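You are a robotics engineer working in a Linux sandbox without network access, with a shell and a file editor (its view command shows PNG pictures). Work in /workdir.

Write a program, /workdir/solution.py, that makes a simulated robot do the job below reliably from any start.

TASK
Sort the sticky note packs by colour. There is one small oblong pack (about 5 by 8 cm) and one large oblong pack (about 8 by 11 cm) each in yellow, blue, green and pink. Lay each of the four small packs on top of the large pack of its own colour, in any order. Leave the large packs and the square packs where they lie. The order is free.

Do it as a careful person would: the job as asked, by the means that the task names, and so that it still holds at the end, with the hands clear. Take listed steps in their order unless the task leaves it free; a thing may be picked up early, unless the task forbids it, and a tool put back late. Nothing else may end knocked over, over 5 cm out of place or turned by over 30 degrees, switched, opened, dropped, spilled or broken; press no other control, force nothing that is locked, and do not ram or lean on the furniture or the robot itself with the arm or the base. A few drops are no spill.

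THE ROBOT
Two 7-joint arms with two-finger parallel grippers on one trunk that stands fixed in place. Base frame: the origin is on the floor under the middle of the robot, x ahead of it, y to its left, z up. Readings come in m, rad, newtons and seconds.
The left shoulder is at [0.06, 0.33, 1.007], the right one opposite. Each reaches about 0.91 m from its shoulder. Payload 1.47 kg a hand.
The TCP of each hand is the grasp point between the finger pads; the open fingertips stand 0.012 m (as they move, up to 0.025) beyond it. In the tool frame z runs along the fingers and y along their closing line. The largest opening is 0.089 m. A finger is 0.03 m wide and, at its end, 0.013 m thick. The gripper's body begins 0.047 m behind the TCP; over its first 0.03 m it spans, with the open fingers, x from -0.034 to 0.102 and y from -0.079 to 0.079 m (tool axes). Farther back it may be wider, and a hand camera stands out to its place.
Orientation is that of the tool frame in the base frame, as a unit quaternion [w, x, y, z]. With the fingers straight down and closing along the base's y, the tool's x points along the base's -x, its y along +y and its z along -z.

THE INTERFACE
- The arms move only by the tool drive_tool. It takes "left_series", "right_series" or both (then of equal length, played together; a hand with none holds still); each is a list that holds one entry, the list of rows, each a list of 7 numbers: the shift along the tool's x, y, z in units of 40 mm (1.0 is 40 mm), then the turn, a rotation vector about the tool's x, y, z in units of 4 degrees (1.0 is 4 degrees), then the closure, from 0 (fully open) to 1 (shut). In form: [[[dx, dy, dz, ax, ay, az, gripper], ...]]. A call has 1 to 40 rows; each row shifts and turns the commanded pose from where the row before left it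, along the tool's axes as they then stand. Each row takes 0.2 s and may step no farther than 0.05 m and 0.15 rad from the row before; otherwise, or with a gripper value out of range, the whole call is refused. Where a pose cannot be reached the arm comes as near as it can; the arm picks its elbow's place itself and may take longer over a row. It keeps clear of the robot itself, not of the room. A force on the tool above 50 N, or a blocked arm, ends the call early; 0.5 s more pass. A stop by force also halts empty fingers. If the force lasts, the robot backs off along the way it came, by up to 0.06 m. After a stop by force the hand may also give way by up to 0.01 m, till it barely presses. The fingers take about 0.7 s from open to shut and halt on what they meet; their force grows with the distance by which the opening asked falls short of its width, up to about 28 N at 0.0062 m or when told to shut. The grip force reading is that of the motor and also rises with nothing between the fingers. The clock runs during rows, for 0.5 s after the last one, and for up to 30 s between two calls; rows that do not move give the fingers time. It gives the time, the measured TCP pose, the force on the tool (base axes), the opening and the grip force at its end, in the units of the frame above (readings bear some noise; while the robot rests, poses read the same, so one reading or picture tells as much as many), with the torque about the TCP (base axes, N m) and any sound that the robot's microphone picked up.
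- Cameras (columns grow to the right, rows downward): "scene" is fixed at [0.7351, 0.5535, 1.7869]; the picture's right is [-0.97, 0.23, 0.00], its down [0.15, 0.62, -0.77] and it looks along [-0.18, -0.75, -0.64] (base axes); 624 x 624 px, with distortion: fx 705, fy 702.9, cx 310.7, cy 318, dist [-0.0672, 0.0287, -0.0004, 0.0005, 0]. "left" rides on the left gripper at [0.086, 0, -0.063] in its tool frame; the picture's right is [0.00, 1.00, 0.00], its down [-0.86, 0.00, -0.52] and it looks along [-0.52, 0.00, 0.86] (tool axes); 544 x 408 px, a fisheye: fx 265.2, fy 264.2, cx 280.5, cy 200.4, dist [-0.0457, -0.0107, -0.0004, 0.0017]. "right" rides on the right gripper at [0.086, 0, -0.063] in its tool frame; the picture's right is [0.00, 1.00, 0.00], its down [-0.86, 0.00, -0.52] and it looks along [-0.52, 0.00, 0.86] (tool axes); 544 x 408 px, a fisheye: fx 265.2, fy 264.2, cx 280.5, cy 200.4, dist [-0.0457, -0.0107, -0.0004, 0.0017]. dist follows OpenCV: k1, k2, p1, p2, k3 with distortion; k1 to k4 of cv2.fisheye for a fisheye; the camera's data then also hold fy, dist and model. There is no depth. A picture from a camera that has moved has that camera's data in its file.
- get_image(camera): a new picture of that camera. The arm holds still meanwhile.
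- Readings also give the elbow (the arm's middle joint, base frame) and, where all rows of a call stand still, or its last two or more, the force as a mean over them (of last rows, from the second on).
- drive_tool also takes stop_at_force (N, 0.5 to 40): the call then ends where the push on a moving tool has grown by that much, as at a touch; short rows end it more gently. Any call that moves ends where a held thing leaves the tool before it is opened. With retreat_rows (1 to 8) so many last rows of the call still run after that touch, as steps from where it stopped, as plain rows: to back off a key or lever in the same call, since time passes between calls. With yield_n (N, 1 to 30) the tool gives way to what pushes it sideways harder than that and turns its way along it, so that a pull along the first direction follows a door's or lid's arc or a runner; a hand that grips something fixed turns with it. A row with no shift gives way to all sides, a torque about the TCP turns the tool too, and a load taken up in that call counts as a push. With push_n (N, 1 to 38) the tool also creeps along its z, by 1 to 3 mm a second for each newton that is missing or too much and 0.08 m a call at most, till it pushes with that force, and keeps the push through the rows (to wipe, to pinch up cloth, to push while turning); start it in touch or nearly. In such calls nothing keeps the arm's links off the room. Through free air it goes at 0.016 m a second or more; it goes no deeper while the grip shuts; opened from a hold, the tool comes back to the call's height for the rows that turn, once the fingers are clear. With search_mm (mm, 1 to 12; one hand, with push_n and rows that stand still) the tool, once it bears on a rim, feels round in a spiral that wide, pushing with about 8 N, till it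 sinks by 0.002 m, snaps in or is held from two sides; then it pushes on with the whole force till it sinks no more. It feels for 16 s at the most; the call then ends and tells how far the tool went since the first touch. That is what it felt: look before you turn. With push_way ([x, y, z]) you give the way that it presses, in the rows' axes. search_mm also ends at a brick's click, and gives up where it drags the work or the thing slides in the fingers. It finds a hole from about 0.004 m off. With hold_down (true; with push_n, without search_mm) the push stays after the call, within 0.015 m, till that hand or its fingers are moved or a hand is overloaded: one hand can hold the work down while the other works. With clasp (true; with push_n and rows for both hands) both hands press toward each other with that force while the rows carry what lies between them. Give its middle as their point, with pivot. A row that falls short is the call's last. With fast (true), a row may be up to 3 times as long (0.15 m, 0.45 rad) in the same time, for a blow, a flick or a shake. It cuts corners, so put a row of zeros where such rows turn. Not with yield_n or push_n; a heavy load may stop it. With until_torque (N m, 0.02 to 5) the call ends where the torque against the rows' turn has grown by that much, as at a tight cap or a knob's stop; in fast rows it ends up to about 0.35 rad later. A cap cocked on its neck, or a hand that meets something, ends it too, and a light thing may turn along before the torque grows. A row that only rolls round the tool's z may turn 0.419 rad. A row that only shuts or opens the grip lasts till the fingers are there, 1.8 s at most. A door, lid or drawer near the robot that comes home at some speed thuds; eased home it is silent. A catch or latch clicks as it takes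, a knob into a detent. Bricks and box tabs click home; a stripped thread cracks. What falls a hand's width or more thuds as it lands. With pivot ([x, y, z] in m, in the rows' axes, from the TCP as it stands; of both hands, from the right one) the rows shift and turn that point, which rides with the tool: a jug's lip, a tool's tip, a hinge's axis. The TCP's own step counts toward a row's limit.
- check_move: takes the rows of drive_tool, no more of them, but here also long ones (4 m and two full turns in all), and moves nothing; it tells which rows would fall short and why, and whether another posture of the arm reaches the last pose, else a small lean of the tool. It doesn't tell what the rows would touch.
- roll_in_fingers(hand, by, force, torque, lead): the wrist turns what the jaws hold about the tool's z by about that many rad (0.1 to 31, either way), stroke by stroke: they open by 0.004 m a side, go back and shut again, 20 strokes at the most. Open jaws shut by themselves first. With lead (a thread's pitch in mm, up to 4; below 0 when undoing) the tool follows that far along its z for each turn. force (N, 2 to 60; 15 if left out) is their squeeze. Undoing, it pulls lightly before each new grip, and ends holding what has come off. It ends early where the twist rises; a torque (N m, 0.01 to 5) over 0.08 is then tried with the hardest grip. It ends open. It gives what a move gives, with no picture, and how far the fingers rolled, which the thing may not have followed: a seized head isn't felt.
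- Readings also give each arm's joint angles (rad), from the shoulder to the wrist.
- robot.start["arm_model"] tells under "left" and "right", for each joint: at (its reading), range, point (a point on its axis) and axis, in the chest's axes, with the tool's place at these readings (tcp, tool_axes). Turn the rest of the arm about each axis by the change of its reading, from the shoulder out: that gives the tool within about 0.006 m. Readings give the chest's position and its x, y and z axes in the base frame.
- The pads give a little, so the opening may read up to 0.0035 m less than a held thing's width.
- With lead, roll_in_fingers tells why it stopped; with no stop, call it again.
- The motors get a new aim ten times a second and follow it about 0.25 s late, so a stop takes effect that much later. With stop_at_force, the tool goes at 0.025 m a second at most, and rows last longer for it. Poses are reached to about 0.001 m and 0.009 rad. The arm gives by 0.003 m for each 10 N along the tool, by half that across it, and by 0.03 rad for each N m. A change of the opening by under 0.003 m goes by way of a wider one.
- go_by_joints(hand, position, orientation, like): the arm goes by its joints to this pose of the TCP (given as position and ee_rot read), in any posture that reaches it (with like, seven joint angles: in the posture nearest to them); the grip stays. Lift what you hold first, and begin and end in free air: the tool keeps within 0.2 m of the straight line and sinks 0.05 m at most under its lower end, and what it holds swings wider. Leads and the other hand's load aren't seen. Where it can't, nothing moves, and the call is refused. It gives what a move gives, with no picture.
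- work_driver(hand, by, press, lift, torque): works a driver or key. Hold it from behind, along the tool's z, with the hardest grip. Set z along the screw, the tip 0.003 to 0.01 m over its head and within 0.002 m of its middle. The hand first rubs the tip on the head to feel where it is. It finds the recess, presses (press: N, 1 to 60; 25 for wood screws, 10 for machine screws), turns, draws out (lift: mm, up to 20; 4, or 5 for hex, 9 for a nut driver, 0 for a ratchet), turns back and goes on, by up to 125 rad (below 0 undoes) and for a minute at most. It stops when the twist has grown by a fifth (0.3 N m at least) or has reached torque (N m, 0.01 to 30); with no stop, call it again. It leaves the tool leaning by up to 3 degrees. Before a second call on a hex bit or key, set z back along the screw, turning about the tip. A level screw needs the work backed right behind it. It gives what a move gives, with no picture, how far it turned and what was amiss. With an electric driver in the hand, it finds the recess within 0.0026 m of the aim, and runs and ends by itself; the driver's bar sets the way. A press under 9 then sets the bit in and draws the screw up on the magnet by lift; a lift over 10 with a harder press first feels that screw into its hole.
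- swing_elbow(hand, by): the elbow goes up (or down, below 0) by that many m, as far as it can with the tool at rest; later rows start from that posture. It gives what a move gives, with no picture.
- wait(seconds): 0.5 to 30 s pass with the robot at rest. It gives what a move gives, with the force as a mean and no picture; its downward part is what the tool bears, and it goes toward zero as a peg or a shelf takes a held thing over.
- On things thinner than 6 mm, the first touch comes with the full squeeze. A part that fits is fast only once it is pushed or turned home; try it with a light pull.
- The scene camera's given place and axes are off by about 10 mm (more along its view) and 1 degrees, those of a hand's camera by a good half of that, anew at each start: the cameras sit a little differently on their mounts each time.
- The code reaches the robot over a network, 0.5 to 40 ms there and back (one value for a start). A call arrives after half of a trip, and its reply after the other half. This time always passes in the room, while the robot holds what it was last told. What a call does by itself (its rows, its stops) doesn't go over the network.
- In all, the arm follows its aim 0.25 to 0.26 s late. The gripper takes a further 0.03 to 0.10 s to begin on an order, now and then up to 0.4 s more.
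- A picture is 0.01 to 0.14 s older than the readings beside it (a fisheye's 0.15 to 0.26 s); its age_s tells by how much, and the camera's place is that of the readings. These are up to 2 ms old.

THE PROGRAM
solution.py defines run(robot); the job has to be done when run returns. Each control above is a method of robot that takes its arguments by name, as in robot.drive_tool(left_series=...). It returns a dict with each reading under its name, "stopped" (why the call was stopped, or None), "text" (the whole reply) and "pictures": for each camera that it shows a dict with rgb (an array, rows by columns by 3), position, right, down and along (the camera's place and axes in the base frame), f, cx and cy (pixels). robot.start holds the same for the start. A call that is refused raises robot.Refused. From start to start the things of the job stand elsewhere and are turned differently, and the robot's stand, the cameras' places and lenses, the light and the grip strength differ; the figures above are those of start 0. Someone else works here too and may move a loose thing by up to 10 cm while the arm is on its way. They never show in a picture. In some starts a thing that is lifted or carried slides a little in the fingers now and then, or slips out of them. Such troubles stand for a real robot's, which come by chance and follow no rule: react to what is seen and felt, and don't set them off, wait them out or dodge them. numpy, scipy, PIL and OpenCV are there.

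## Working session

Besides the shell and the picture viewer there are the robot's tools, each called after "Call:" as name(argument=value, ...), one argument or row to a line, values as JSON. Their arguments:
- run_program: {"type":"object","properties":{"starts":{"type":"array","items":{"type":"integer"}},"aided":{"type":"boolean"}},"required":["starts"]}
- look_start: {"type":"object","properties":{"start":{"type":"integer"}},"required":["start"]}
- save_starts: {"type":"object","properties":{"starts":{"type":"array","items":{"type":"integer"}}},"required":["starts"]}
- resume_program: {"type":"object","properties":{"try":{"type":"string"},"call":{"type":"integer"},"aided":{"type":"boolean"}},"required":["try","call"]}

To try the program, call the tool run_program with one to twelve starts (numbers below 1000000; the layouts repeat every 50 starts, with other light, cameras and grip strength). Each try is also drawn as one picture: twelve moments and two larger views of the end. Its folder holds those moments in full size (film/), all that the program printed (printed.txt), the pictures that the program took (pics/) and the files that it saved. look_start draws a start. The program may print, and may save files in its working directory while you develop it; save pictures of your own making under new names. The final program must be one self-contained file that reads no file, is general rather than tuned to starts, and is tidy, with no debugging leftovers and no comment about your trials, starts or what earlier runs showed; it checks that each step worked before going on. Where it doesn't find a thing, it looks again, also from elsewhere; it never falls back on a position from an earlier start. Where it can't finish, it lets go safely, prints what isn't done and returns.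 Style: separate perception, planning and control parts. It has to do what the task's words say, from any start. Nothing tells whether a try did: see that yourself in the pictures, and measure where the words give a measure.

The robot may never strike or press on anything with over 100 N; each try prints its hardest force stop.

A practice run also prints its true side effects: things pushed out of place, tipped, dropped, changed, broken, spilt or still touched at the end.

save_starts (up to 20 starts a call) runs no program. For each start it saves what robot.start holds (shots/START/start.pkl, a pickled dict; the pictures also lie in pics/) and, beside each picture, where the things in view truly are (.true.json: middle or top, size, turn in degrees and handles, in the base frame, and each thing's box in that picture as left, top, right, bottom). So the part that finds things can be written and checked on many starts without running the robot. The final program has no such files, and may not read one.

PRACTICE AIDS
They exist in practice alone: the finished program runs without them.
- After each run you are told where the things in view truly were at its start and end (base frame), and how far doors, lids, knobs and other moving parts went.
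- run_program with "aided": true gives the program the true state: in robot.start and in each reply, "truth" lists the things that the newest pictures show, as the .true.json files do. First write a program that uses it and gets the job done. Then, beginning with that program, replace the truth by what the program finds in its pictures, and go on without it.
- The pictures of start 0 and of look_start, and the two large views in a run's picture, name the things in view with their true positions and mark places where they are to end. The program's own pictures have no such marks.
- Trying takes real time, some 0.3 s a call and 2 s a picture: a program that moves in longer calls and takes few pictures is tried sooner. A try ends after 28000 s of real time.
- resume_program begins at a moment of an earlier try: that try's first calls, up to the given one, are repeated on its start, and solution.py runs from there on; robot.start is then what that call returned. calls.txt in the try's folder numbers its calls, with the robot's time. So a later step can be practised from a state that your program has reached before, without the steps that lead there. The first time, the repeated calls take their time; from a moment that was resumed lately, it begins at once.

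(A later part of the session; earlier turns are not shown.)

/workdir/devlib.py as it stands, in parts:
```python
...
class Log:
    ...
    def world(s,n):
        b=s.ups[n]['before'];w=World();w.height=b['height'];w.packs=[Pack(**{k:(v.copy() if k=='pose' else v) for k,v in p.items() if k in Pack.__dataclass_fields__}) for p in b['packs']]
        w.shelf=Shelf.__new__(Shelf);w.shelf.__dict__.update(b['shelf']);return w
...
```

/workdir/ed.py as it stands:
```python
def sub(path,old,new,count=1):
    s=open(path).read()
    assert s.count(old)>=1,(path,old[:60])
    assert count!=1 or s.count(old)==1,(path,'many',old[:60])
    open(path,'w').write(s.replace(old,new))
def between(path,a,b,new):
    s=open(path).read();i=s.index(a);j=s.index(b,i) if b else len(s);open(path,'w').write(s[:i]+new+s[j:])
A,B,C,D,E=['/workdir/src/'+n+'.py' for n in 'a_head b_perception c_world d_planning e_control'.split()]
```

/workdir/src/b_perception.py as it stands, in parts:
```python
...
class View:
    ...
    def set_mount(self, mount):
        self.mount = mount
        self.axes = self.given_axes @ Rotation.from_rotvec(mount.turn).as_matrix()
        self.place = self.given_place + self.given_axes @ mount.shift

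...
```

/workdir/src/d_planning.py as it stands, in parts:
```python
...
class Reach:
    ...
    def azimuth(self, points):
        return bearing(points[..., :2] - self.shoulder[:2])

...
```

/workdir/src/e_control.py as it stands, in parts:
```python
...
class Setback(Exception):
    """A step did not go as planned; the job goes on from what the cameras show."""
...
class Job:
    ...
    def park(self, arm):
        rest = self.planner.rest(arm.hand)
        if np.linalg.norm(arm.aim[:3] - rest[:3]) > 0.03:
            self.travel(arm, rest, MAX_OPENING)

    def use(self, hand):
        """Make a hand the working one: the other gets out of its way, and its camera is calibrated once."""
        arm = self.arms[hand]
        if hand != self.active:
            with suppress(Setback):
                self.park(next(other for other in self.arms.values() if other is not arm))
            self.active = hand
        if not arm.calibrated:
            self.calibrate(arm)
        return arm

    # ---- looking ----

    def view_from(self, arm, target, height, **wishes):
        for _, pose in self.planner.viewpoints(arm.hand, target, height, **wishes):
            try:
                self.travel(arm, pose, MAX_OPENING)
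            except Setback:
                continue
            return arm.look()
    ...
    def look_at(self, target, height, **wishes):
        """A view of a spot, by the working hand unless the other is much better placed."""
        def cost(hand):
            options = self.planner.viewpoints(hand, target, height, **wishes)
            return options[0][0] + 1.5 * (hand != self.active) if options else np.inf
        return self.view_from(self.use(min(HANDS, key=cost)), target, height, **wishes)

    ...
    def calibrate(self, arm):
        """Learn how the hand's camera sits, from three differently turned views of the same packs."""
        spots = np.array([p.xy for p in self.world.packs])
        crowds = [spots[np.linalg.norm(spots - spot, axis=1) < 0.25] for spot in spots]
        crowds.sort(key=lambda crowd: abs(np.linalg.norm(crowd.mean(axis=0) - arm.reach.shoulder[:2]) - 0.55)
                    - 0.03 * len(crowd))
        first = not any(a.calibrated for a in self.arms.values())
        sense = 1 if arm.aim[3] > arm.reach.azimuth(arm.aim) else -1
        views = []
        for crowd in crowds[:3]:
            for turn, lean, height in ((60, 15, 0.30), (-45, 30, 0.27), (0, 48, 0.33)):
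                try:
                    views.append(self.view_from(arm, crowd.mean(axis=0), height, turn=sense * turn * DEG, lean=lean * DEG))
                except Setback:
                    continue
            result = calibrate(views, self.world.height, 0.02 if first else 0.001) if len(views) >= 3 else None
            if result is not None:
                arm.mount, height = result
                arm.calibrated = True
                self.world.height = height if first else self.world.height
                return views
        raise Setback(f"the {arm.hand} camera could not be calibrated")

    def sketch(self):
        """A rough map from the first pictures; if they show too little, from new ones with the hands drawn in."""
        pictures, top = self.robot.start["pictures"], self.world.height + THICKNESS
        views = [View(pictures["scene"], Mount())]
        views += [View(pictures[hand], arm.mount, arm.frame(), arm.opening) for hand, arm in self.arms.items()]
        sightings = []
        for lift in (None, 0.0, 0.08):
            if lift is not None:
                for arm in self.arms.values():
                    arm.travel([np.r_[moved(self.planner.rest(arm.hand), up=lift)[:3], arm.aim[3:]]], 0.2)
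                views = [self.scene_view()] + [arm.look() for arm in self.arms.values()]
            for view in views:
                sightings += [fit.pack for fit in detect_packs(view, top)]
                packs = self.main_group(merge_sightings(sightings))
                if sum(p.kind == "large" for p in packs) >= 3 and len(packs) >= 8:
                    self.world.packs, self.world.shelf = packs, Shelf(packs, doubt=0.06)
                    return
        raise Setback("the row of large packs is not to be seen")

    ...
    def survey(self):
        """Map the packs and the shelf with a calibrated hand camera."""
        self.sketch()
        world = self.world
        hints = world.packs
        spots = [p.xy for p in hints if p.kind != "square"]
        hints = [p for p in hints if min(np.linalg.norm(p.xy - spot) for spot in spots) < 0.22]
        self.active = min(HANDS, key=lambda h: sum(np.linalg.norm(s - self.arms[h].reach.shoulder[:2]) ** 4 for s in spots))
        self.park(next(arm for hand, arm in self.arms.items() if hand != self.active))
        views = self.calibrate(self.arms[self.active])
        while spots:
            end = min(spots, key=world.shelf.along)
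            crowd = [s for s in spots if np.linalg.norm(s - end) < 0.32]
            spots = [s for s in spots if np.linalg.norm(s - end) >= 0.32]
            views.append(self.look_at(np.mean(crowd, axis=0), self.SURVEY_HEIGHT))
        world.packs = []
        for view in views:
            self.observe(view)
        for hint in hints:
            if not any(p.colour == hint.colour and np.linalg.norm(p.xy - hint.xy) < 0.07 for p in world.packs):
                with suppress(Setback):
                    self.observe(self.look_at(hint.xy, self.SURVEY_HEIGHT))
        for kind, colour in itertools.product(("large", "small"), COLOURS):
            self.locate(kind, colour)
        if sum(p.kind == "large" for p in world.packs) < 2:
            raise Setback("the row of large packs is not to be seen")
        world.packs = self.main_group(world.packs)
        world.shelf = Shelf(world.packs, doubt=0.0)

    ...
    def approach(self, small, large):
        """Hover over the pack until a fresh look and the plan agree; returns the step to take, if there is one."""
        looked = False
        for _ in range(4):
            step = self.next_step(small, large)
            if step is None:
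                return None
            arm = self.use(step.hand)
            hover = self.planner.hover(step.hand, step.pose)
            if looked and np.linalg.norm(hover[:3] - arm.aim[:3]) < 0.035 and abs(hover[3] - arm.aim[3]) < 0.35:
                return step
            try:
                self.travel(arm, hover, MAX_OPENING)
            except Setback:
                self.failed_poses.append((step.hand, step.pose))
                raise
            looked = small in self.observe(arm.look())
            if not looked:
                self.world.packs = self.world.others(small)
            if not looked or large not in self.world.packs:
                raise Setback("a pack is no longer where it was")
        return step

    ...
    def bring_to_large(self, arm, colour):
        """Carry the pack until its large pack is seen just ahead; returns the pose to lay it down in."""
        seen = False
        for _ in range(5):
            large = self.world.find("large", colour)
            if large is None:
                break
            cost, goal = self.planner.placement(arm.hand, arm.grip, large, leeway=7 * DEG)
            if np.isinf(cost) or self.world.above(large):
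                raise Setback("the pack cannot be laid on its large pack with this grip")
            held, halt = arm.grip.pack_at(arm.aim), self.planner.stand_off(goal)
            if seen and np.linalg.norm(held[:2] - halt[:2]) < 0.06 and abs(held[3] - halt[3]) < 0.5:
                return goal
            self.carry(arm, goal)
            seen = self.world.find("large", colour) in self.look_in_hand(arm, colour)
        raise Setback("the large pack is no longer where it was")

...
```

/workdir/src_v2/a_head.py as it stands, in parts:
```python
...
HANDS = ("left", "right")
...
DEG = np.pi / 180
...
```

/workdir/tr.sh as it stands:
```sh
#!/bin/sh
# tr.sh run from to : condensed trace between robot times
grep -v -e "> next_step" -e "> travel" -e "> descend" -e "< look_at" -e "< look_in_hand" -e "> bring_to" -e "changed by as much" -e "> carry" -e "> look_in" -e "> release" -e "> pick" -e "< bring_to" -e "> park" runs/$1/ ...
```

```bash
cd /workdir && python3 - <<'E'
from ed import *
between(E,'        first = not any(a.calibrated for a in self.arms.values())\n','    def sketch','''        sense = 1 if arm.aim[3] > arm.reach.azimuth(arm.aim) else -1
        views = []
        for crowd in crowds[:3]:
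            for turn, lean, height in ((60, 15, 0.30), (-45, 30, 0.27), (0, 48, 0.33)):
                with suppress(Setback):
                    views.append(self.view_from(arm, crowd.mean(axis=0), height, turn=sense * turn * DEG, lean=lean * DEG))
            if len(views) >= 3 and self.fit_mount(arm, views):
                return views
        raise Setback(f"the {arm.hand} camera could not be calibrated")

    def fit_mount(self, arm, views):
        """Fit a hand camera's mount to its views; the first camera also gives the counter's height."""
        first = not any(other.calibrated for other in self.arms.values() if other is not arm)
        result = calibrate(views, self.world.height, 0.02 if first else 0.001)
        if result is not None:
            arm.mount, arm.calibrated = result[0], True
            self.world.height = result[1] if first else self.world.height
        for view in views:
            view.set_mount(arm.mount)
        return result is not None

''')
sub(E,'''        self.active = min(HANDS, key=lambda h: sum(np.linalg.norm(s - self.arms[h].reach.shoulder[:2]) ** 4 for s in spots))
        self.park(next(arm for hand, arm in self.arms.items() if hand != self.active))
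        views = self.calibrate(self.arms[self.active])
''','''        arm = min(self.arms.values(), key=lambda a: sum(np.linalg.norm(s - a.reach.shoulder[:2]) ** 4 for s in spots))
        self.make_room_for(arm)
        views = self.calibrate(arm)
''')
sub(E,'''            views.append(self.look_at(np.mean(crowd, axis=0), self.SURVEY_HEIGHT))
''','''            with suppress(Setback):
                views.append(self.look_at(np.mean(crowd, axis=0), self.SURVEY_HEIGHT))
        self.fit_mount(arm, [view for view in views if view.mount is arm.mount])
''')
between(E,'    def use(self, hand):','    # ---- looking','''    def make_room_for(self, arm):
        if arm.hand != self.active:
            with suppress(Setback):
                self.park(next(other for other in self.arms.values() if other is not arm))
            self.active = arm.hand

    def use(self, hand):
        """Make a hand the working one: the other gets out of its way, and its camera is calibrated once."""
        arm = self.arms[hand]
        self.make_room_for(arm)
        if not arm.calibrated:
            self.calibrate(arm)
        return arm

''')
sub(E,'"a pack is no longer where it was"','"a pack was not seen where it was expected"')
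sub(E,'"the large pack is no longer where it was"','"the large pack was not seen where it was expected"')
E
./tr.sh 013_start60 120 200 | cut -c1-150 | grep -A9 "sort(blue"; cat show.py
```

```text
 168.3 c125 > sort(blue)
 168.3 c125  < next_step Transfer(right L50 p[-16.   0.  -9.] op0.078 c1.1 [0.789 -0.465 0.9290|-62 -0 -42] spot=None)
 173.4 c129  update view#19 n=16 sqb:6/-1/0 lay:1/-1/-0 lab:5/-1/-1 smb:1/-1/-0
 173.4 c129  < next_step Transfer(right L50 p[-16.   0.  -9.] op0.078 c1.0 [0.782 -0.468 0.9299|-63 -1 -42] spot=None)
 176.7 c133  update view#20 n=16 smb:1/-1/-0 sqy:4/-1/0 lay:1/-1/-0 lab:2/-1/-1 sqb:6/-1/0
 176.7 c133  < next_step Transfer(right L50 p[-8.  0. -9.] op0.078 c0.9 [0.786 -0.474 0.9291|-63 -0 -44] spot=None)
 190.7 c143    update view#21 n=15 smg:2/-0/0 smp:4/-0/-0 sqp:5/-1/-0 lag:1/-1/-0 lay:3/-1/0 lab:4/-1/-1 smb:1/-0/-0
 190.7 c143  > lay_down(right, blue, [0.612 -0.645 0.9394|-51 0 0])
 198.0 c148  > check_stack(blue, 0.0100)
 198.0 c148   > look_at([ 0.612 -0.645], 0.2000, aside=0.0900)
from devlib import *
ims=[]
for a in sys.argv[1:]:
    run,ns=a.split(':');lg=Log(run)
    for n in map(int,ns.split(',')):
        v=lg.view(n);im=overlay(v,front(v,lg.after(n)) if n in lg.ups else []);cv2.putText(im,f'{run} #{n}',(5,15),0,.5,(255,255,255));ims.append(cv2.resize(im,(544,408)))
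cv2.imwrite('view/show.png',tile(ims,min(3,len(ims)) if len(ims)!=4 else 2))
```

```bash
cd /workdir && cat build.sh && wc -l src/*.py && cat src/a_head.py src/b_perception.py
```

```text
#!/bin/sh
cd /workdir
cat src/[a-e]_*.py > solution.py
[ "$1" = dev ] && cat hook.py >> solution.py
python3 -c "import ast;ast.parse(open('solution.py').read())"
   67 src/a_head.py
  435 src/b_perception.py
  242 src/c_world.py
  592 src/d_planning.py
  601 src/e_control.py
 1937 total
"""Lay each small sticky note pack on the large pack of its own colour.

Perception  finds the packs and the shelf in the pictures and keeps a map of them.
Planning    picks hands, grasps and paths that are in reach and clear of the room.
Control     moves the arms, checks every step and recovers from slips.

Lengths are in m and angles in rad, in the base frame, unless noted.
"""
import itertools
from contextlib import suppress
from dataclasses import dataclass, replace

import cv2
import numpy as np
from scipy.optimize import least_squares, linprog
from scipy.spatial.transform import Rotation

HANDS = ("left", "right")
COLOURS = ("yellow", "blue", "green", "pink")
UP = np.array([0.0, 0.0, 1.0])
DEG = np.pi / 180

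# The packs: length and width of the coloured top, thickness, and how far the wrapper stands out.
SIZES = {"small": (0.076, 0.051), "square": (0.076, 0.076), "large": (0.102, 0.076)}
THICKNESS = 0.010
WRAPPER = 0.002
BACKING = 0.007
NOMINAL_COUNTER_HEIGHT = 0.92

# The gripper, in the tool frame.
MAX_OPENING = 0.089
FINGER_HALF_WIDTH = 0.015
FINGER_THICKNESS = 0.013
GRIP_WIDTH = SIZES["small"][1] + 2 * WRAPPER


def wrap(angle, period=2 * np.pi):
    return (angle + period / 2) % period - period / 2


def direction(angle):
    return np.array([np.cos(angle), np.sin(angle)])


def bearing(vector):
    return np.arctan2(vector[..., 1], vector[..., 0])


def turned(heading, roll=0.0, pitch=0.0):
    """Axes turned about the vertical, then about their own x, then about their own y."""
    angles = np.array(np.broadcast_arrays(heading, roll, pitch), float)
    (ch, cr, cp), (sh, sr, sp) = np.cos(angles), np.sin(angles)
    axes = np.array([[ch * cp - sh * sr * sp, -sh * cr, ch * sp + sh * sr * cp],
                     [sh * cp + ch * sr * sp, ch * cr, sh * sp - ch * sr * cp],
                     [-cr * sp, sr, cr * cp]])
    return axes.transpose(*range(2, axes.ndim), 0, 1)


def fingertip_reach(opening):
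    """How far the fingertips stand beyond the TCP; they swing forward as they close."""
    link = 0.055
    sine = 0.645 - (MAX_OPENING - opening) / 2 / link
    return 0.0125 + link * (np.sqrt(1 - sine ** 2) - 0.764)


def box_points(xs, ys, zs):
    return np.array(list(itertools.product(xs, ys, zs)), float)


# ======================================================================================
# Perception
# ======================================================================================

OTHER, GLARE, UNSEEN = len(COLOURS), len(COLOURS) + 1, len(COLOURS) + 2
CORNER_SIGNS = np.array([[1, 1], [-1, 1], [-1, -1], [1, -1]], float)


@dataclass(eq=False)
class Pack:
    """A pack; its pose is the middle of its top face, then heading, roll and pitch."""
    colour: str
    kind: str
    pose: np.ndarray
    grain: float = np.inf       # size of a pixel on it in the picture that gave the pose
    dragged: float = 0.0        # how far other packs have been slid over it

    @property
    def xy(self):
        return self.pose[:2]

    @property
    def heading(self):
        return self.pose[3]

    @property
    def axes(self):
        return turned(*self.pose[3:])

    @property
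    def half(self):
        return np.array(SIZES[self.kind]) / 2

    def on_top(self, local):
        """Points of the top face's plane, given along the pack's length and width."""
        return self.pose[:3] + local @ self.axes[:, :2].T

    def corners(self, margin=0.0):
        return self.on_top(CORNER_SIGNS * (self.half + margin))

    def grid(self, inset=0.004, count=9):
        steps = np.linspace(-1, 1, count)
        return self.on_top(np.array(list(itertools.product(steps, steps))) * (self.half - inset))

    def local(self, points):
        """Points in the pack's own frame."""
        return (points - self.pose[:3]) @ self.axes

    def at(self, pose):
        return replace(self, pose=np.array(pose, float))

    def twin_of(self, other):
        """Whether both must be the same pack; only the square ones come more than once in a colour."""
        alike = (self.kind, self.colour) == (other.kind, other.colour)
        return alike and (self.kind != "square" or np.linalg.norm(self.xy - other.xy) < 0.06)

    def clashes_with(self, other):
        """Whether both would take up the same room; only small packs ever lie on others."""
        return "small" not in (self.kind, other.kind) and len(self.overlap(other, -0.005)) > 0

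    def overlap(self, other, margin=0.0):
        """Corners of the area that both packs cover, seen from above."""
        if np.linalg.norm(self.xy - other.xy) > 0.13 + 2 * margin:
            return np.zeros((0, 2))
        polygon, border = (pack.corners(margin)[:, :2].tolist() for pack in (self, other))
        for (ax, ay), (bx, by) in zip(border, border[1:] + border[:1]):
            depths = [(bx - ax) * (y - ay) - (by - ay) * (x - ax) for x, y in polygon]
            corners, polygon = list(zip(polygon, depths)), []
            for (p, p_depth), (q, q_depth) in zip(corners, corners[1:] + corners[:1]):
                if p_depth > 0:
                    polygon.append(p)
                if (p_depth > 0) != (q_depth > 0):
                    polygon.append([a + (b - a) * p_depth / (p_depth - q_depth) for a, b in zip(p, q)])
        return np.reshape(polygon, (-1, 2))


def label_pixels(rgb):
    """The pack colour, OTHER or GLARE, for each pixel of a white-balanced picture."""
    hue, saturation, value = cv2.split(cv2.cvtColor(cv2.GaussianBlur(rgb, (3, 3), 0.7), cv2.COLOR_RGB2HSV))
    chroma = saturation * value
    labels = np.full(hue.shape, OTHER, np.uint8)
    labels[value > 0.78] = GLARE
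    rules = {
        "green": (hue > 62) & (hue < 150) & (saturation > 0.11) & (chroma > 0.06),
        "yellow": (hue > 38) & (hue < 70) & (saturation > 0.33 + np.clip(hue - 58, 0, None) / 80) & (chroma > 0.11),
        "blue": (hue > 170) & (hue < 218) & (saturation > 0.17) & (chroma > 0.105),
        "pink": ((hue > 330) | (hue < 20)) & (saturation > 0.14) & (saturation < 0.56) & (chroma > 0.1),
    }
    for colour, rule in rules.items():
        labels[rule & (value > 0.22)] = COLOURS.index(colour)
    return labels


def white_balanced(rgb):
    """The picture with its colour cast taken out, judged by the greyish surfaces."""
    rgb = rgb.astype(np.float32) / 255
    pixels = cv2.blur(rgb, (5, 5))[::4, ::4].reshape(-1, 3)
    top, low = pixels.max(1), pixels.min(1)
    grey = pixels[(top > 0.15) & (top < 0.9) & (top - low < 0.35 * top)]
    if len(grey) < 100:
        return rgb
    cast = np.median(grey / grey.mean(1, keepdims=True), axis=0)
    gain = 1 + (1 / cast - 1) * np.clip((1 - rgb.min(2, keepdims=True)) / 0.15, 0, 1)
    return np.clip(rgb * gain, 0, 1).astype(np.float32)


@dataclass(eq=False)
class Mount:
    """How a camera truly sits, against its given place, and how far bright edges bloom (px)."""
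    turn: tuple = (0.0, 0.0, 0.0)
    shift: tuple = (0.0, 0.0, 0.0)
    bloom: float = 0.0


class View:
    """One picture with its camera's geometry."""

    def __init__(self, picture, mount, tool=None, opening=None):
        self.rgb = white_balanced(picture["rgb"])
        self.focal = np.array([picture["f"], picture.get("fy", picture["f"])], float)
        self.centre = np.array([picture["cx"], picture["cy"]], float)
        self.dist = np.array(picture.get("dist", np.zeros(5)), float)
        self.fisheye = picture.get("model") == "fisheye"
        self.given_place = np.array(picture["position"], float)
        u, _, vt = np.linalg.svd(np.array([picture["right"], picture["down"], picture["along"]]).T)
        self.given_axes = u @ vt
        self.set_mount(mount)
        self.labels = label_pixels(self.rgb)
        if self.fisheye:
            self._hide_lens_rim()
        if tool is not None:
            self._hide_gripper(*tool, opening)

    def set_mount(self, mount):
        self.mount = mount
        self.axes = self.given_axes @ Rotation.from_rotvec(mount.turn).as_matrix()
        self.place = self.given_place + self.given_axes @ mount.shift

    def _hide_lens_rim(self):
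        rows, columns = np.indices(self.labels.shape)
        radius = np.hypot(columns - self.centre[0], rows - self.centre[1])
        self.labels[radius > 0.97 * self.focal[0]] = UNSEEN

    def _hide_gripper(self, position, axes, opening):
        inner, tip = opening / 2, fingertip_reach(opening)
        parts = [box_points([-0.038, 0.038], [y, y + 0.02], [-0.06, -0.036]) for y in np.arange(-0.06, 0.05, 0.02)]
        for side in (-1, 1):
            parts.append(box_points([-0.016, 0.016], side * np.array([inner, inner + 0.015]), [-0.03, tip + 0.001]))
            parts.append(box_points([-0.02, 0.02], side * np.array([inner - 0.004, inner + 0.03]), [-0.045, tip - 0.03]))
            parts.append(box_points([-0.012, 0.012], side * np.array([inner, 0.09]), [-0.06, -0.025]))
        for part in parts:
            outline = cv2.convexHull(np.int32(self.project(position + part @ axes.T)))
            cv2.fillConvexPoly(self.labels, outline, UNSEEN)
            cv2.polylines(self.labels, [outline], True, UNSEEN, 3)

    def _distort(self, flat):
        k1, k2, p1, p2, k3 = self.dist
        x, y = flat[..., 0], flat[..., 1]
        r2 = x * x + y * y
        gain = 1 + r2 * (k1 + r2 * (k2 + r2 * k3))
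        return np.stack([x * gain + 2 * p1 * x * y + p2 * (r2 + 2 * x * x),
                         y * gain + p1 * (r2 + 2 * y * y) + 2 * p2 * x * y], axis=-1)

    def _fisheye_gain(self, angle):
        return np.polyval([*self.dist[3::-1], 1.0], angle ** 2)

    def project(self, points):
        seen = (points - self.place) @ self.axes
        if self.fisheye:
            radius = np.maximum(np.linalg.norm(seen[..., :2], axis=-1, keepdims=True), 1e-9)
            angle = np.minimum(np.arctan2(radius, seen[..., 2:]), 1.6)
            flat = seen[..., :2] / radius * angle * self._fisheye_gain(angle)
        else:
            flat = self._distort(np.clip(seen[..., :2] / np.maximum(seen[..., 2:], 1e-3), -1.5, 1.5))
        return flat * self.focal + self.centre

    def rays(self, pixels):
        """Unit rays through pixels, in the camera's own axes."""
        flat = (pixels - self.centre) / self.focal
        if self.fisheye:
            radius = np.maximum(np.linalg.norm(flat, axis=-1, keepdims=True), 1e-9)
            angle = radius
            for _ in range(10):
                angle = np.minimum(radius / self._fisheye_gain(angle), 1.6)
            return np.concatenate([flat / radius * np.sin(angle), np.cos(angle)], axis=-1)
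        guess = flat
        for _ in range(10):
            guess = guess + flat - self._distort(guess)
        rays = np.concatenate([guess, np.ones_like(guess[..., :1])], axis=-1)
        return rays / np.linalg.norm(rays, axis=-1, keepdims=True)

    def on_level(self, pixels, height):
        """Where the rays through pixels meet a level plane."""
        rays = self.rays(pixels) @ self.axes.T
        return self.place + rays * (height - self.place[2]) / np.minimum(rays[..., 2:], -0.02)

    def sample(self, points):
        """Colours and labels at points in space."""
        pixels = self.project(points).astype(np.float32)
        maps = pixels.reshape(-1, pixels.shape[-2], 2)
        colours = cv2.remap(self.rgb, maps, None, cv2.INTER_LINEAR, borderMode=cv2.BORDER_REPLICATE)
        labels = cv2.remap(self.labels, maps, None, cv2.INTER_NEAREST, borderValue=UNSEEN)
        return colours.reshape(points.shape), labels.reshape(points.shape[:-1])

    def grain(self, point):
        """Length that one pixel covers on a level surface at this point, the worse way."""
        offset = point - self.place
        return (offset @ offset) / max(-offset[2], 1e-3) / self.focal[0]


# ---- fitting a pack's pose to the edges of its top face ------------------------------

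EDGE_SAMPLES = 10
# How far a fit may stray from its guess, for a pack that lies
FLAT = np.array([0.02, 0.02, 1e-4, 0.3, 1e-3, 1e-3])        # on the counter,
PROPPED = np.array([0.02, 0.02, 5e-4, 0.3, 0.015, 0.015])   # on known packs,
LEVEL = np.array([0.05, 0.05, 0.008, 0.3, 0.012, 0.012])    # level at a doubtful height,
LEANING = np.array([0.02, 0.02, 0.003, 0.3, 0.07, 0.07])    # or on something unknown.


@dataclass
class Edges:
    """Points found on a pack's outline in one view."""
    view: View
    rays: np.ndarray        # in the camera's axes
    sides: np.ndarray       # the side that each ray belongs to
    visible: np.ndarray     # how many samples of each side were in sight

    def misfit(self, pack):
        """How far outside the pack's outline each point lies, in pixels."""
        corners = (pack.corners() - self.view.place) @ self.view.axes
        a, b = corners, corners[[1, 2, 3, 0]]
        normals = a[:, [1, 2, 0]] * b[:, [2, 0, 1]] - a[:, [2, 0, 1]] * b[:, [1, 2, 0]]
        normals /= np.sqrt((normals ** 2).sum(axis=1, keepdims=True))
        return np.sum(normals[self.sides] * self.rays, axis=1) * self.view.focal[0] - self.view.mount.bloom


def find_edges(view, pack, reach, covers=()):
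    """Search across each side of the top face, from the inside, for the first clear change of colour."""
    grain = np.linalg.norm(pack.pose[:3] - view.place) / view.focal[0]
    step = grain / 2
    count = int(max(reach / step, 4)) + 4
    across = np.arange(-count, count + 1) * step
    starts = CORNER_SIGNS * pack.half
    spans = np.roll(starts, -1, axis=0) - starts
    along = spans / np.linalg.norm(spans, axis=1, keepdims=True)
    outward = np.stack([along[:, 1], -along[:, 0]], axis=1)
    feet = starts[:, None] + np.linspace(0.08, 0.92, EDGE_SAMPLES)[None, :, None] * spans[:, None]
    lines = feet[:, :, None] + across[None, None, :, None] * outward[:, None, None]
    samples = [view.sample(pack.on_top(lines + shift * along[:, None, None])) for shift in (0, -0.0015, 0.0015)]
    colours, labels = np.mean([s[0] for s in samples], axis=0), samples[0][1]

    in_sight = (labels[:, :, count - 4:count + 5] != UNSEEN).all(axis=2)
    for cover in covers:
        in_sight &= ~hidden_by(view, cover, pack.on_top(feet))
    change = np.linalg.norm(colours[:, :, 2:] - colours[:, :, :-2], axis=3)
    change /= np.linalg.norm(colours[:, :, :count].mean(axis=2), axis=2)[..., None] + 0.05
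    middle = change[:, :, 1:-1]
    peaks = (middle >= change[:, :, :-2]) & (middle > change[:, :, 2:])
    peaks &= middle > np.maximum(0.3 * middle.max(axis=2, keepdims=True), 0.018)
    inside = np.isin(labels, (COLOURS.index(pack.colour), GLARE))
    peaks[:, :, :2] = False
    peaks[:, :, 2:] &= inside[:, :, :-6] & (labels[:, :, 6:] != UNSEEN)

    sides, spots = np.nonzero(in_sight & peaks.any(axis=2))
    first = peaks[sides, spots].argmax(axis=1)
    before, peak, after = (change[sides, spots, first + k] for k in range(3))
    offset = across[first + 2] + step * (before - after) / (2 * (before - 2 * peak + after) - 1e-9)
    points = pack.on_top(feet[sides, spots] + offset[:, None] * outward[sides])
    rays = (points - view.place) @ view.axes
    return Edges(view, rays / np.linalg.norm(rays, axis=1, keepdims=True), sides, in_sight.sum(axis=1))


def hidden_by(view, cover, points):
    """Which points the camera cannot see because another pack is in the way."""
    eye, targets = cover.local(view.place), cover.local(points)
    hidden = np.zeros(points.shape[:-1], bool)
    for level in (0.0, -THICKNESS):
        share = (eye[2] - level) / np.maximum(eye[2] - targets[..., 2], 1e-6)
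        crossing = eye[:2] + share[..., None] * (targets[..., :2] - eye[:2])
        hidden |= (share < 1.02) & (np.abs(crossing) < cover.half + 0.004).all(axis=-1)
    return hidden


class Fit:
    """A pack's pose together with the evidence for it."""

    def __init__(self, pack, edges):
        self.pack, self.edges = pack, edges
        pixel = np.linalg.norm(pack.pose[:3] - edges.view.place) / edges.view.focal[0]
        misfit = np.abs(edges.misfit(pack)) / np.hypot(1.1, 0.001 / pixel)
        support = np.bincount(edges.sides[misfit < 1], minlength=4)
        self.score = np.clip(1 - misfit ** 2, 0, None).sum() / max(edges.visible.sum(), 1)
        self.agreement = support.sum() / max(edges.visible.sum(), 1)
        # Firm: enough of the outline shows to fix the pose of a pack of known size.
        self.firm = self.agreement > 0.6 and (support >= 3).sum() >= 3 and support.sum() >= 18
        # Complete: all four sides show, so the size is beyond doubt too.
        self.complete = self.agreement > 0.7 and support.min() >= 3


def fit_pack(view, guess, leeway, covers=(), reaches=(0.006, 0.003, 0.0015)):
    """Move a guessed pack until its outline lies on the edges in the picture."""
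    pack = guess
    for reach in reaches:
        edges = find_edges(view, pack, reach, covers)
        if len(edges.sides) < 8:
            break
        tolerance = max(0.5, 0.25 * reach / view.grain(pack.pose[:3]))

        def residuals(stray):
            misfit = edges.misfit(guess.at(guess.pose + stray * leeway)) / tolerance
            return np.r_[np.sign(misfit) * np.sqrt(np.log1p(misfit ** 2)), stray]

        stray = least_squares(residuals, (pack.pose - guess.pose) / leeway, method="lm", max_nfev=100,
                              xtol=1e-4, ftol=1e-4).x
        pack = guess.at(guess.pose + stray * leeway)
    pack = replace(pack, grain=view.grain(pack.pose[:3]))
    return Fit(pack, edges)


# ---- searching for packs -------------------------------------------------------------

CELL = 0.0015


def level_grid(centre, height, half, cell, heading=0.0):
    steps = np.arange(-round(half / cell), round(half / cell) + 1) * cell
    u, v = np.meshgrid(steps, steps)
    axes = turned(heading)
    return np.r_[centre[:2], height] + u[..., None] * axes[:, 0] + v[..., None] * axes[:, 1]


class Patch:
    """A part of a view, redrawn as seen from straight above, for finding rectangles of one colour."""

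    def __init__(self, view, colour, centre, height, half):
        self.colour = colour
        self.points = level_grid(centre, height, half, CELL)
        self.rgb, self.labels = view.sample(self.points)
        self.own = self.labels == COLOURS.index(colour)
        self.free = self.own.copy()                         # not yet put down to any pack
        self.fresh_edges = np.ones(self.own.shape, bool)    # not on the outline of a known pack
        self.view = view
        self.span = int(np.clip(round(view.grain(np.r_[centre[:2], height]) / CELL), 1, 3))

    def explain(self, pack):
        """Put down to a known pack the area that it covers in the picture."""
        top = pack.corners()
        outlines = []
        for corners in (top, np.r_[top, top - THICKNESS * pack.axes[:, 2]]):
            rays = corners - self.view.place
            spots = self.view.place + rays * (self.points[0, 0, 2] - self.view.place[2]) / rays[:, 2:]
            outlines.append(cv2.convexHull(np.int32(np.round((spots - self.points[0, 0])[:, :2] / CELL))))
        mask = np.zeros(self.own.shape, np.uint8)
        cv2.fillConvexPoly(mask, outlines[1], 1)
        cv2.polylines(mask, outlines[1:], True, 1, 2 * self.span + 1)
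        self.free &= mask == 0
        cv2.fillConvexPoly(mask, outlines[0], 0)
        cv2.polylines(mask, outlines, True, 1, 2 * self.span + 1)
        self.fresh_edges &= mask == 0

    def free_area(self):
        return cv2.erode(self.free.astype(np.uint8), np.ones((3, 3), np.uint8)).sum() * CELL ** 2

    def best_rectangle(self, kinds):
        """The pack whose outline best lies on edges and whose inside takes up most of the free colour."""
        size = self.own.shape[0]
        worth = np.select([self.own, self.labels == OTHER], [0.0, -1.5], -0.15)
        free_cells = np.clip(self.free.sum(), *(np.prod(SIZES[kind]) / CELL ** 2 for kind in ("small", "large")))
        layers = np.dstack([worth, self.fresh_edges, self.labels != UNSEEN, self.free]).astype(np.float32)
        brightness = np.linalg.norm(np.median(self.rgb[self.own], axis=0))
        best_score, best = 0.1, None
        for heading in np.arange(0, 90, 4) * DEG:
            warp = cv2.getRotationMatrix2D(((size - 1) / 2,) * 2, heading / DEG, 1)
            rgb = cv2.warpAffine(self.rgb, warp, (size, size), borderMode=cv2.BORDER_REPLICATE)
            worth, fresh, seen, free = cv2.split(cv2.warpAffine(layers, warp, (size, size), borderValue=(-1, 0, 0, 0)))
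            edges = []
            for axis in (1, 0):
                step = np.roll(rgb, self.span, axis) - np.roll(rgb, -self.span, axis)
                contrast = np.sqrt(np.einsum("ijk,ijk->ij", step, step)) / brightness
                edges.append(np.where(seen > 0.99, contrast / (contrast + 0.12) * (0.4 + 0.6 * fresh), 0.3))
            for kind, crosswise in itertools.product(kinds, (0, 1)):
                dx, dy = np.roll(np.round(np.array(SIZES[kind]) / 2 / CELL).astype(int), crosswise)
                upright = cv2.blur(edges[0].astype(np.float32), (1, 2 * dy - 3))
                level = cv2.blur(edges[1].astype(np.float32), (2 * dx - 3, 1))
                score = (np.roll(upright, dx, 1) + np.roll(upright, -dx, 1)
                         + np.roll(level, dy, 0) + np.roll(level, -dy, 0)) / 4
                score += cv2.blur(worth + free * np.float32(2.4 * dx * dy / free_cells), (2 * dx - 3, 2 * dy - 3))
                score = score[dy:size - dy, dx:size - dx]
                row, column = np.unravel_index(score.argmax(), score.shape)
                if score[row, column] > best_score:
                    offset = (np.array([column + dx, row + dy, 0]) - [(size - 1) / 2, (size - 1) / 2, 0]) * CELL
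                    middle = self.points[size // 2, size // 2] + turned(heading) @ offset
                    pose = np.r_[middle, heading + crosswise * np.pi / 2, 0, 0]
                    best_score, best = score[row, column], Pack(self.colour, kind, pose)
        return best


def colour_blobs(view, height, max_grain):
    """Colour, middle and half size of each patch of pack colour that could lie on the counter."""
    for index, colour in enumerate(COLOURS):
        mask = cv2.morphologyEx(np.uint8(view.labels == index), cv2.MORPH_OPEN, np.ones((3, 3), np.uint8))
        for outline in cv2.findContours(mask, cv2.RETR_EXTERNAL, cv2.CHAIN_APPROX_NONE)[0]:
            spots = view.on_level(outline[:, 0].astype(float), height)
            low, high = spots.min(axis=0), spots.max(axis=0)
            middle, half = (low + high) / 2, (high - low).max() / 2
            area = cv2.contourArea(np.float32(spots[:, :2]))
            if area > 5e-4 and half < 0.16 and view.grain(middle) < max_grain:
                yield colour, middle, half


def detect_packs(view, height, known=(), max_grain=0.006):
    """Fits of the packs in a view that the known ones do not account for."""
    found = []
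    for colour, middle, half in colour_blobs(view, height, max_grain):
        patch = Patch(view, colour, middle, height, max(half + 0.03, 0.085))
        patch.free &= (np.abs(patch.points - middle)[..., :2] < half + 0.01).all(axis=2)
        for pack in [*known, *(fit.pack for fit in found)]:
            if np.linalg.norm(pack.xy - middle[:2]) < 0.3:
                patch.explain(pack)
        while patch.free_area() > 4e-4:
            area, guess = patch.free_area(), patch.best_rectangle(SIZES)
            if guess is None:
                break
            fits = (fit_pack(view, guess, leeway) for leeway in ([LEVEL, LEANING] if guess.kind == "small" else [LEVEL]))
            fit = next((fit for fit in fits if fit.complete), None)
            if fit is None:
                break
            patch.explain(fit.pack)
            if patch.free_area() > area - 3e-4:
                break
            found.append(fit)
    return found
```

```bash
cd /workdir && cat src/c_world.py
```

```text
def merge_sightings(packs):
    """One pack for each thing seen; where sightings disagree, the sharpest one counts."""
    merged = []
    for pack in sorted(packs, key=lambda p: p.grain):
        rivals = [p for p in merged if p.colour == pack.colour]
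        if not any(np.linalg.norm(p.xy - pack.xy) < 0.06 or p.kind == pack.kind != "square" for p in rivals):
            merged.append(pack)
    return merged


def calibrate(views, height, height_doubt):
    """The mount of a hand camera and the counter's height, from several views of the same flat packs."""
    sightings = [[fit.pack for fit in detect_packs(view, height + THICKNESS, max_grain=0.003)] for view in views]
    seen = merge_sightings(itertools.chain(*sightings))
    marks = [p for p in seen if not any(len(p.overlap(q, WRAPPER)) for q in seen if q is not p)]
    tracks = []
    for mark in marks:
        track = []
        for view, packs in zip(views, sightings):
            for pack in packs:
                if (pack.colour, pack.kind) == (mark.colour, mark.kind) and np.linalg.norm(pack.xy - mark.xy) < 0.04:
                    quarter_turns = round((mark.heading - pack.heading) / (np.pi / 2))
                    level = np.r_[pack.pose[:3], pack.heading + quarter_turns * np.pi / 2, 0, 0]
                    track.append(fit_pack(view, pack.at(level), LEVEL).edges)
        if len(track) >= 2:
            tracks.append((mark, track))
    if len(tracks) < 2:
        return None
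    doubt = np.r_[[0.012] * 3, [0.005] * 3, 0.3, height_doubt]

    def unpack(x):
        mount, level = Mount(*np.split(x[:6] * doubt[:6], 2), x[6] * doubt[6]), height + x[7] * doubt[7]
        for view in views:
            view.set_mount(mount)
        poses = [[*(mark.xy + 0.01 * stray[:2]), level + THICKNESS, mark.heading + 0.1 * stray[2], 0, 0]
                 for (mark, _), stray in zip(tracks, x[8:].reshape(-1, 3))]
        return mount, level, poses

    def residuals(x):
        packs = [mark.at(pose) for (mark, _), pose in zip(tracks, unpack(x)[2])]
        return np.concatenate([0.6 * x[:8]] + [edges.misfit(pack) for pack, (_, track) in zip(packs, tracks)
                                               for edges in track])

    x = np.zeros(8 + 3 * len(tracks))
    for loss, scale in (("soft_l1", 1.0), ("cauchy", 0.6)):
        x = least_squares(residuals, x, loss=loss, f_scale=scale, max_nfev=30, ftol=1e-5).x
    if np.median(np.abs(residuals(x))) > 0.6:
        return None
    return unpack(x)[:2]


class Shelf:
    """The fixtures round the packs, placed by the row of large packs that lies along the back panel.

    'Along' counts from the raised neighbouring shelf at the row's end, 'depth' from the back panel.
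    """
    SAFE_DEPTH = 0.24       # a pack whose middle is within this depth lies well on the shelf
    FRONT = 0.33            # nothing of the shelving stands out farther than this
    STEP_HEIGHT = 0.052     # the neighbouring shelf,
    GOODS = (0.03, 0.125)   # how far back on it its goods begin, and their height
    DISPLAY_HEIGHT = 0.30   # what stands on the shelf beyond the packs

    def __init__(self, packs, doubt):
        self.doubt = doubt
        row = np.array([p.xy for p in packs if p.kind == "large"])
        along = self._line_through(row)
        middle = row.mean(axis=0)
        if sum((p.xy - middle) @ along for p in packs if p.kind != "large") < 0:
            along = -along
        inward = np.array([along[1], -along[0]])
        self.along_axis, self.inward = along, inward * np.sign(inward @ middle)
        corners = np.concatenate([p.corners(WRAPPER)[:, :2] for p in packs])
        self.panel = (corners @ self.inward).max()
        self.start = (corners @ along).min() - 0.008
        self.length = max(self.along(corners).max(), *(self.along(p.xy) + 0.25 for p in packs if p.kind != "square"))
        outside = np.array([p.xy for p in packs if self.depth(p.xy) > self.SAFE_DEPTH + 0.02]).reshape(-1, 2)
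        self.table_start = self.along(outside).min(initial=self.length)
        self.table_depth = self.depth(outside).max(initial=self.SAFE_DEPTH)

    @staticmethod
    def _line_through(points):
        """Direction of a row in which one pack may be out of line."""
        groups = [np.array(g) for g in itertools.combinations(points, min(3, len(points)))]
        fits = [np.linalg.svd(g - g.mean(axis=0))[1:] for g in groups]
        return min(fits, key=lambda fit: (fit[0][1] + 0.003) / fit[0][0])[1][0]

    @property
    def facing(self):
        return bearing(self.inward)

    def along(self, points):
        return points[..., :2] @ self.along_axis - self.start

    def depth(self, points):
        return self.panel - points[..., :2] @ self.inward

    def point(self, along, depth):
        return (self.start + along) * self.along_axis + (self.panel - depth) * self.inward

    def carries(self, points):
        """Whether a pack let go here would land on the shelf or on the table that joins it."""
        along, depth = self.along(points), self.depth(points)
        on_table = (along > self.table_start - 0.005) & (depth < self.table_depth + 0.02)
        return (along > 0) & (along < self.length) & ((depth < self.SAFE_DEPTH) | on_table)

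    def clearance(self, points, counter):
        """Distance of points from the back panel and from what stands at both ends of the shelf."""
        along, depth, height = self.along(points), self.depth(points), points[..., 2] - counter
        front = depth - self.FRONT
        step = np.maximum(along, height - self.STEP_HEIGHT)
        goods = np.maximum(along + self.GOODS[0], height - self.GOODS[1])
        display = np.maximum(self.length - along, height - self.DISPLAY_HEIGHT)
        return np.minimum(depth, np.maximum(front, np.minimum.reduce([step, goods, display]))) - self.doubt


class World:
    """The map: the counter's height, the shelf and the packs as last seen."""
    SHARP = 0.0026          # coarser views than this change nothing in the map

    def __init__(self):
        self.height = NOMINAL_COUNTER_HEIGHT
        self.shelf = None
        self.packs = []

    def find(self, kind, colour):
        return next((p for p in self.packs if (p.kind, p.colour) == (kind, colour)), None)

    def others(self, pack):
        return [p for p in self.packs if p is not pack]

    def above(self, pack, among=None):
        """The packs that lie on this one."""
        among = self.others(pack) if among is None else among
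        return [p for p in among if p.pose[2] > pack.pose[2] + 0.002 and len(p.overlap(pack))]

    def resting(self, pack, among, margin=WRAPPER):
        """The pack as it would settle at its place, on the counter and on the packs under it."""
        props = [np.c_[pack.corners(WRAPPER)[:, :2], np.full(4, self.height)]]
        for other in among if pack.kind == "small" else []:
            spots = pack.overlap(other, margin)
            normal = other.axes[:, 2]
            props.append(np.c_[spots, other.pose[2] - (spots - other.xy) @ normal[:2] / normal[2]])
        props = np.concatenate(props)
        if len(props) == 4:
            return pack.at([*pack.xy, self.height + THICKNESS, pack.heading, 0, 0])
        spots = (props[:, :2] - pack.xy) @ turned(pack.heading)[:2, :2]
        floor, slope_x, slope_y = linprog([1, 0, 0], -np.c_[np.ones(len(spots)), spots], -props[:, 2],
                                          bounds=(None, None)).x
        return pack.at([*pack.xy, floor + THICKNESS, pack.heading, np.arctan(slope_y), -np.arctan(slope_x)])

    def refit(self, view, pack, among, held=()):
        """Fit a pack near its known place, allowing for what it lies on and what lies on it."""
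        near = [p for p in among if np.linalg.norm(p.xy - pack.xy) < 0.15]
        covers = [p for p in near if p.kind == "small" and p.pose[2] > pack.pose[2] + 0.002]
        under = [p for p in near if p not in covers and len(p.overlap(pack, BACKING))]
        covers += held
        if pack.kind != "small":
            return fit_pack(view, self.resting(pack, []), FLAT, covers)
        fits = []
        for margin in (WRAPPER, 0.0, 0.004):        # the packs' true outlines are known only roughly
            guess = self.resting(fits[0].pack if fits and fits[0].firm else pack, under, margin)
            if all(np.abs(guess.pose - fit.pack.pose)[4:].max() > 0.035 for fit in fits):
                fits.append(fit_pack(view, guess, PROPPED if guess.pose[2] > self.height + 1.1 * THICKNESS else FLAT, covers))
        best = max(fits, key=lambda fit: fit.score)
        if not best.firm:
            free = fit_pack(view, pack, LEANING, covers)
            best = free if free.complete else best
        return best

    def presence(self, view, pack, among, held=()):
        """The share of a pack's top that is in sight, and the share of that which shows its colour."""
        points = pack.grid()
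        labels = view.sample(points)[1]
        in_sight = labels != UNSEEN
        for cover in [*self.above(pack, among), *held]:
            in_sight &= ~hidden_by(view, cover, points)
        labels = labels[in_sight]
        own = np.isin(labels, (COLOURS.index(pack.colour), GLARE))
        stranger = (labels < OTHER) & ~own & (pack.kind != "small")
        return in_sight.mean(), (own.sum() + stranger.sum()) / max(len(labels), 1) * own.any()

    def update(self, view, held=()):
        """Bring the map up to date with a view; returns the packs that it confirms."""
        confirmed, doubtful = [], []
        for pack in sorted(self.packs, key=lambda p: -p.pose[2]):
            others = self.others(pack)
            in_sight, coloured = self.presence(view, pack, others, held)
            if view.grain(pack.pose[:3]) > self.SHARP or in_sight < 0.3:
                continue
            fit = self.refit(view, pack, others, held)
            if fit.firm and self.presence(view, fit.pack, others, held)[1] > 0.85:
                moved = np.linalg.norm(fit.pack.corners() - pack.corners(), axis=1).max() > 0.004
                if fit.pack.grain < (2.5 if moved else 1.3) * pack.grain:
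                    pack.pose, pack.grain = fit.pack.pose, fit.pack.grain
                confirmed.append(pack)
            elif coloured < 0.8:
                self.packs.remove(pack)
            elif in_sight > 0.7:
                doubtful.append(pack)
        certain = [p for p in self.packs if p not in doubtful]
        for fit in detect_packs(view, self.height + THICKNESS, [*certain, *held], self.SHARP):
            former = [p for p in doubtful if p.twin_of(fit.pack)]
            rest = [p for p in self.packs if p not in former]
            pack = self.refit(view, fit.pack, rest, held).pack
            if self.holds(pack) and not any(pack.twin_of(p) or pack.clashes_with(p) for p in [*rest, *held]):
                self.packs = rest + [pack]
                confirmed.append(pack)
        return confirmed

    def holds(self, pack):
        """Whether a pack could lie at this place at all."""
        shelf = self.shelf
        return shelf.depth(pack.xy) > -shelf.doubt and shelf.along(pack.xy) > -shelf.doubt

    def recover(self, view, colour, near):
        """Find a small pack that lies partly or wholly on other packs, even on its own colour."""
        fits = []
        for lift in (0.003, 0.010):
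            patch = Patch(view, colour, near, self.height + THICKNESS + lift, 0.16)
            if patch.own.sum() * CELL ** 2 < 0.002:
                continue
            for pack in self.packs:
                if np.linalg.norm(pack.xy - near[:2]) < 0.25:
                    patch.explain(pack)
            guess = patch.best_rectangle(["small"])
            if guess is not None:
                fits.append(self.refit(view, self.resting(guess, self.packs), self.packs))
        fits = [fit for fit in fits if fit.complete and self.holds(fit.pack)
                and self.presence(view, fit.pack, self.packs)[1] > 0.85]
        if fits:
            self.packs.append(max(fits, key=lambda fit: fit.agreement).pack)
        return bool(fits)

    def stack_error(self, colour):
        """How far the small pack's middle is from the large one's; infinite unless it lies flat on it."""
        small, large = self.find("small", colour), self.find("large", colour)
        if small is None or large is None:
            return np.inf
        flat = abs(small.pose[2] - large.pose[2] - THICKNESS) < 0.005 and small.axes[2, 2] > np.cos(7 * DEG)
        return np.linalg.norm(small.xy - large.xy) if flat else np.inf
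```

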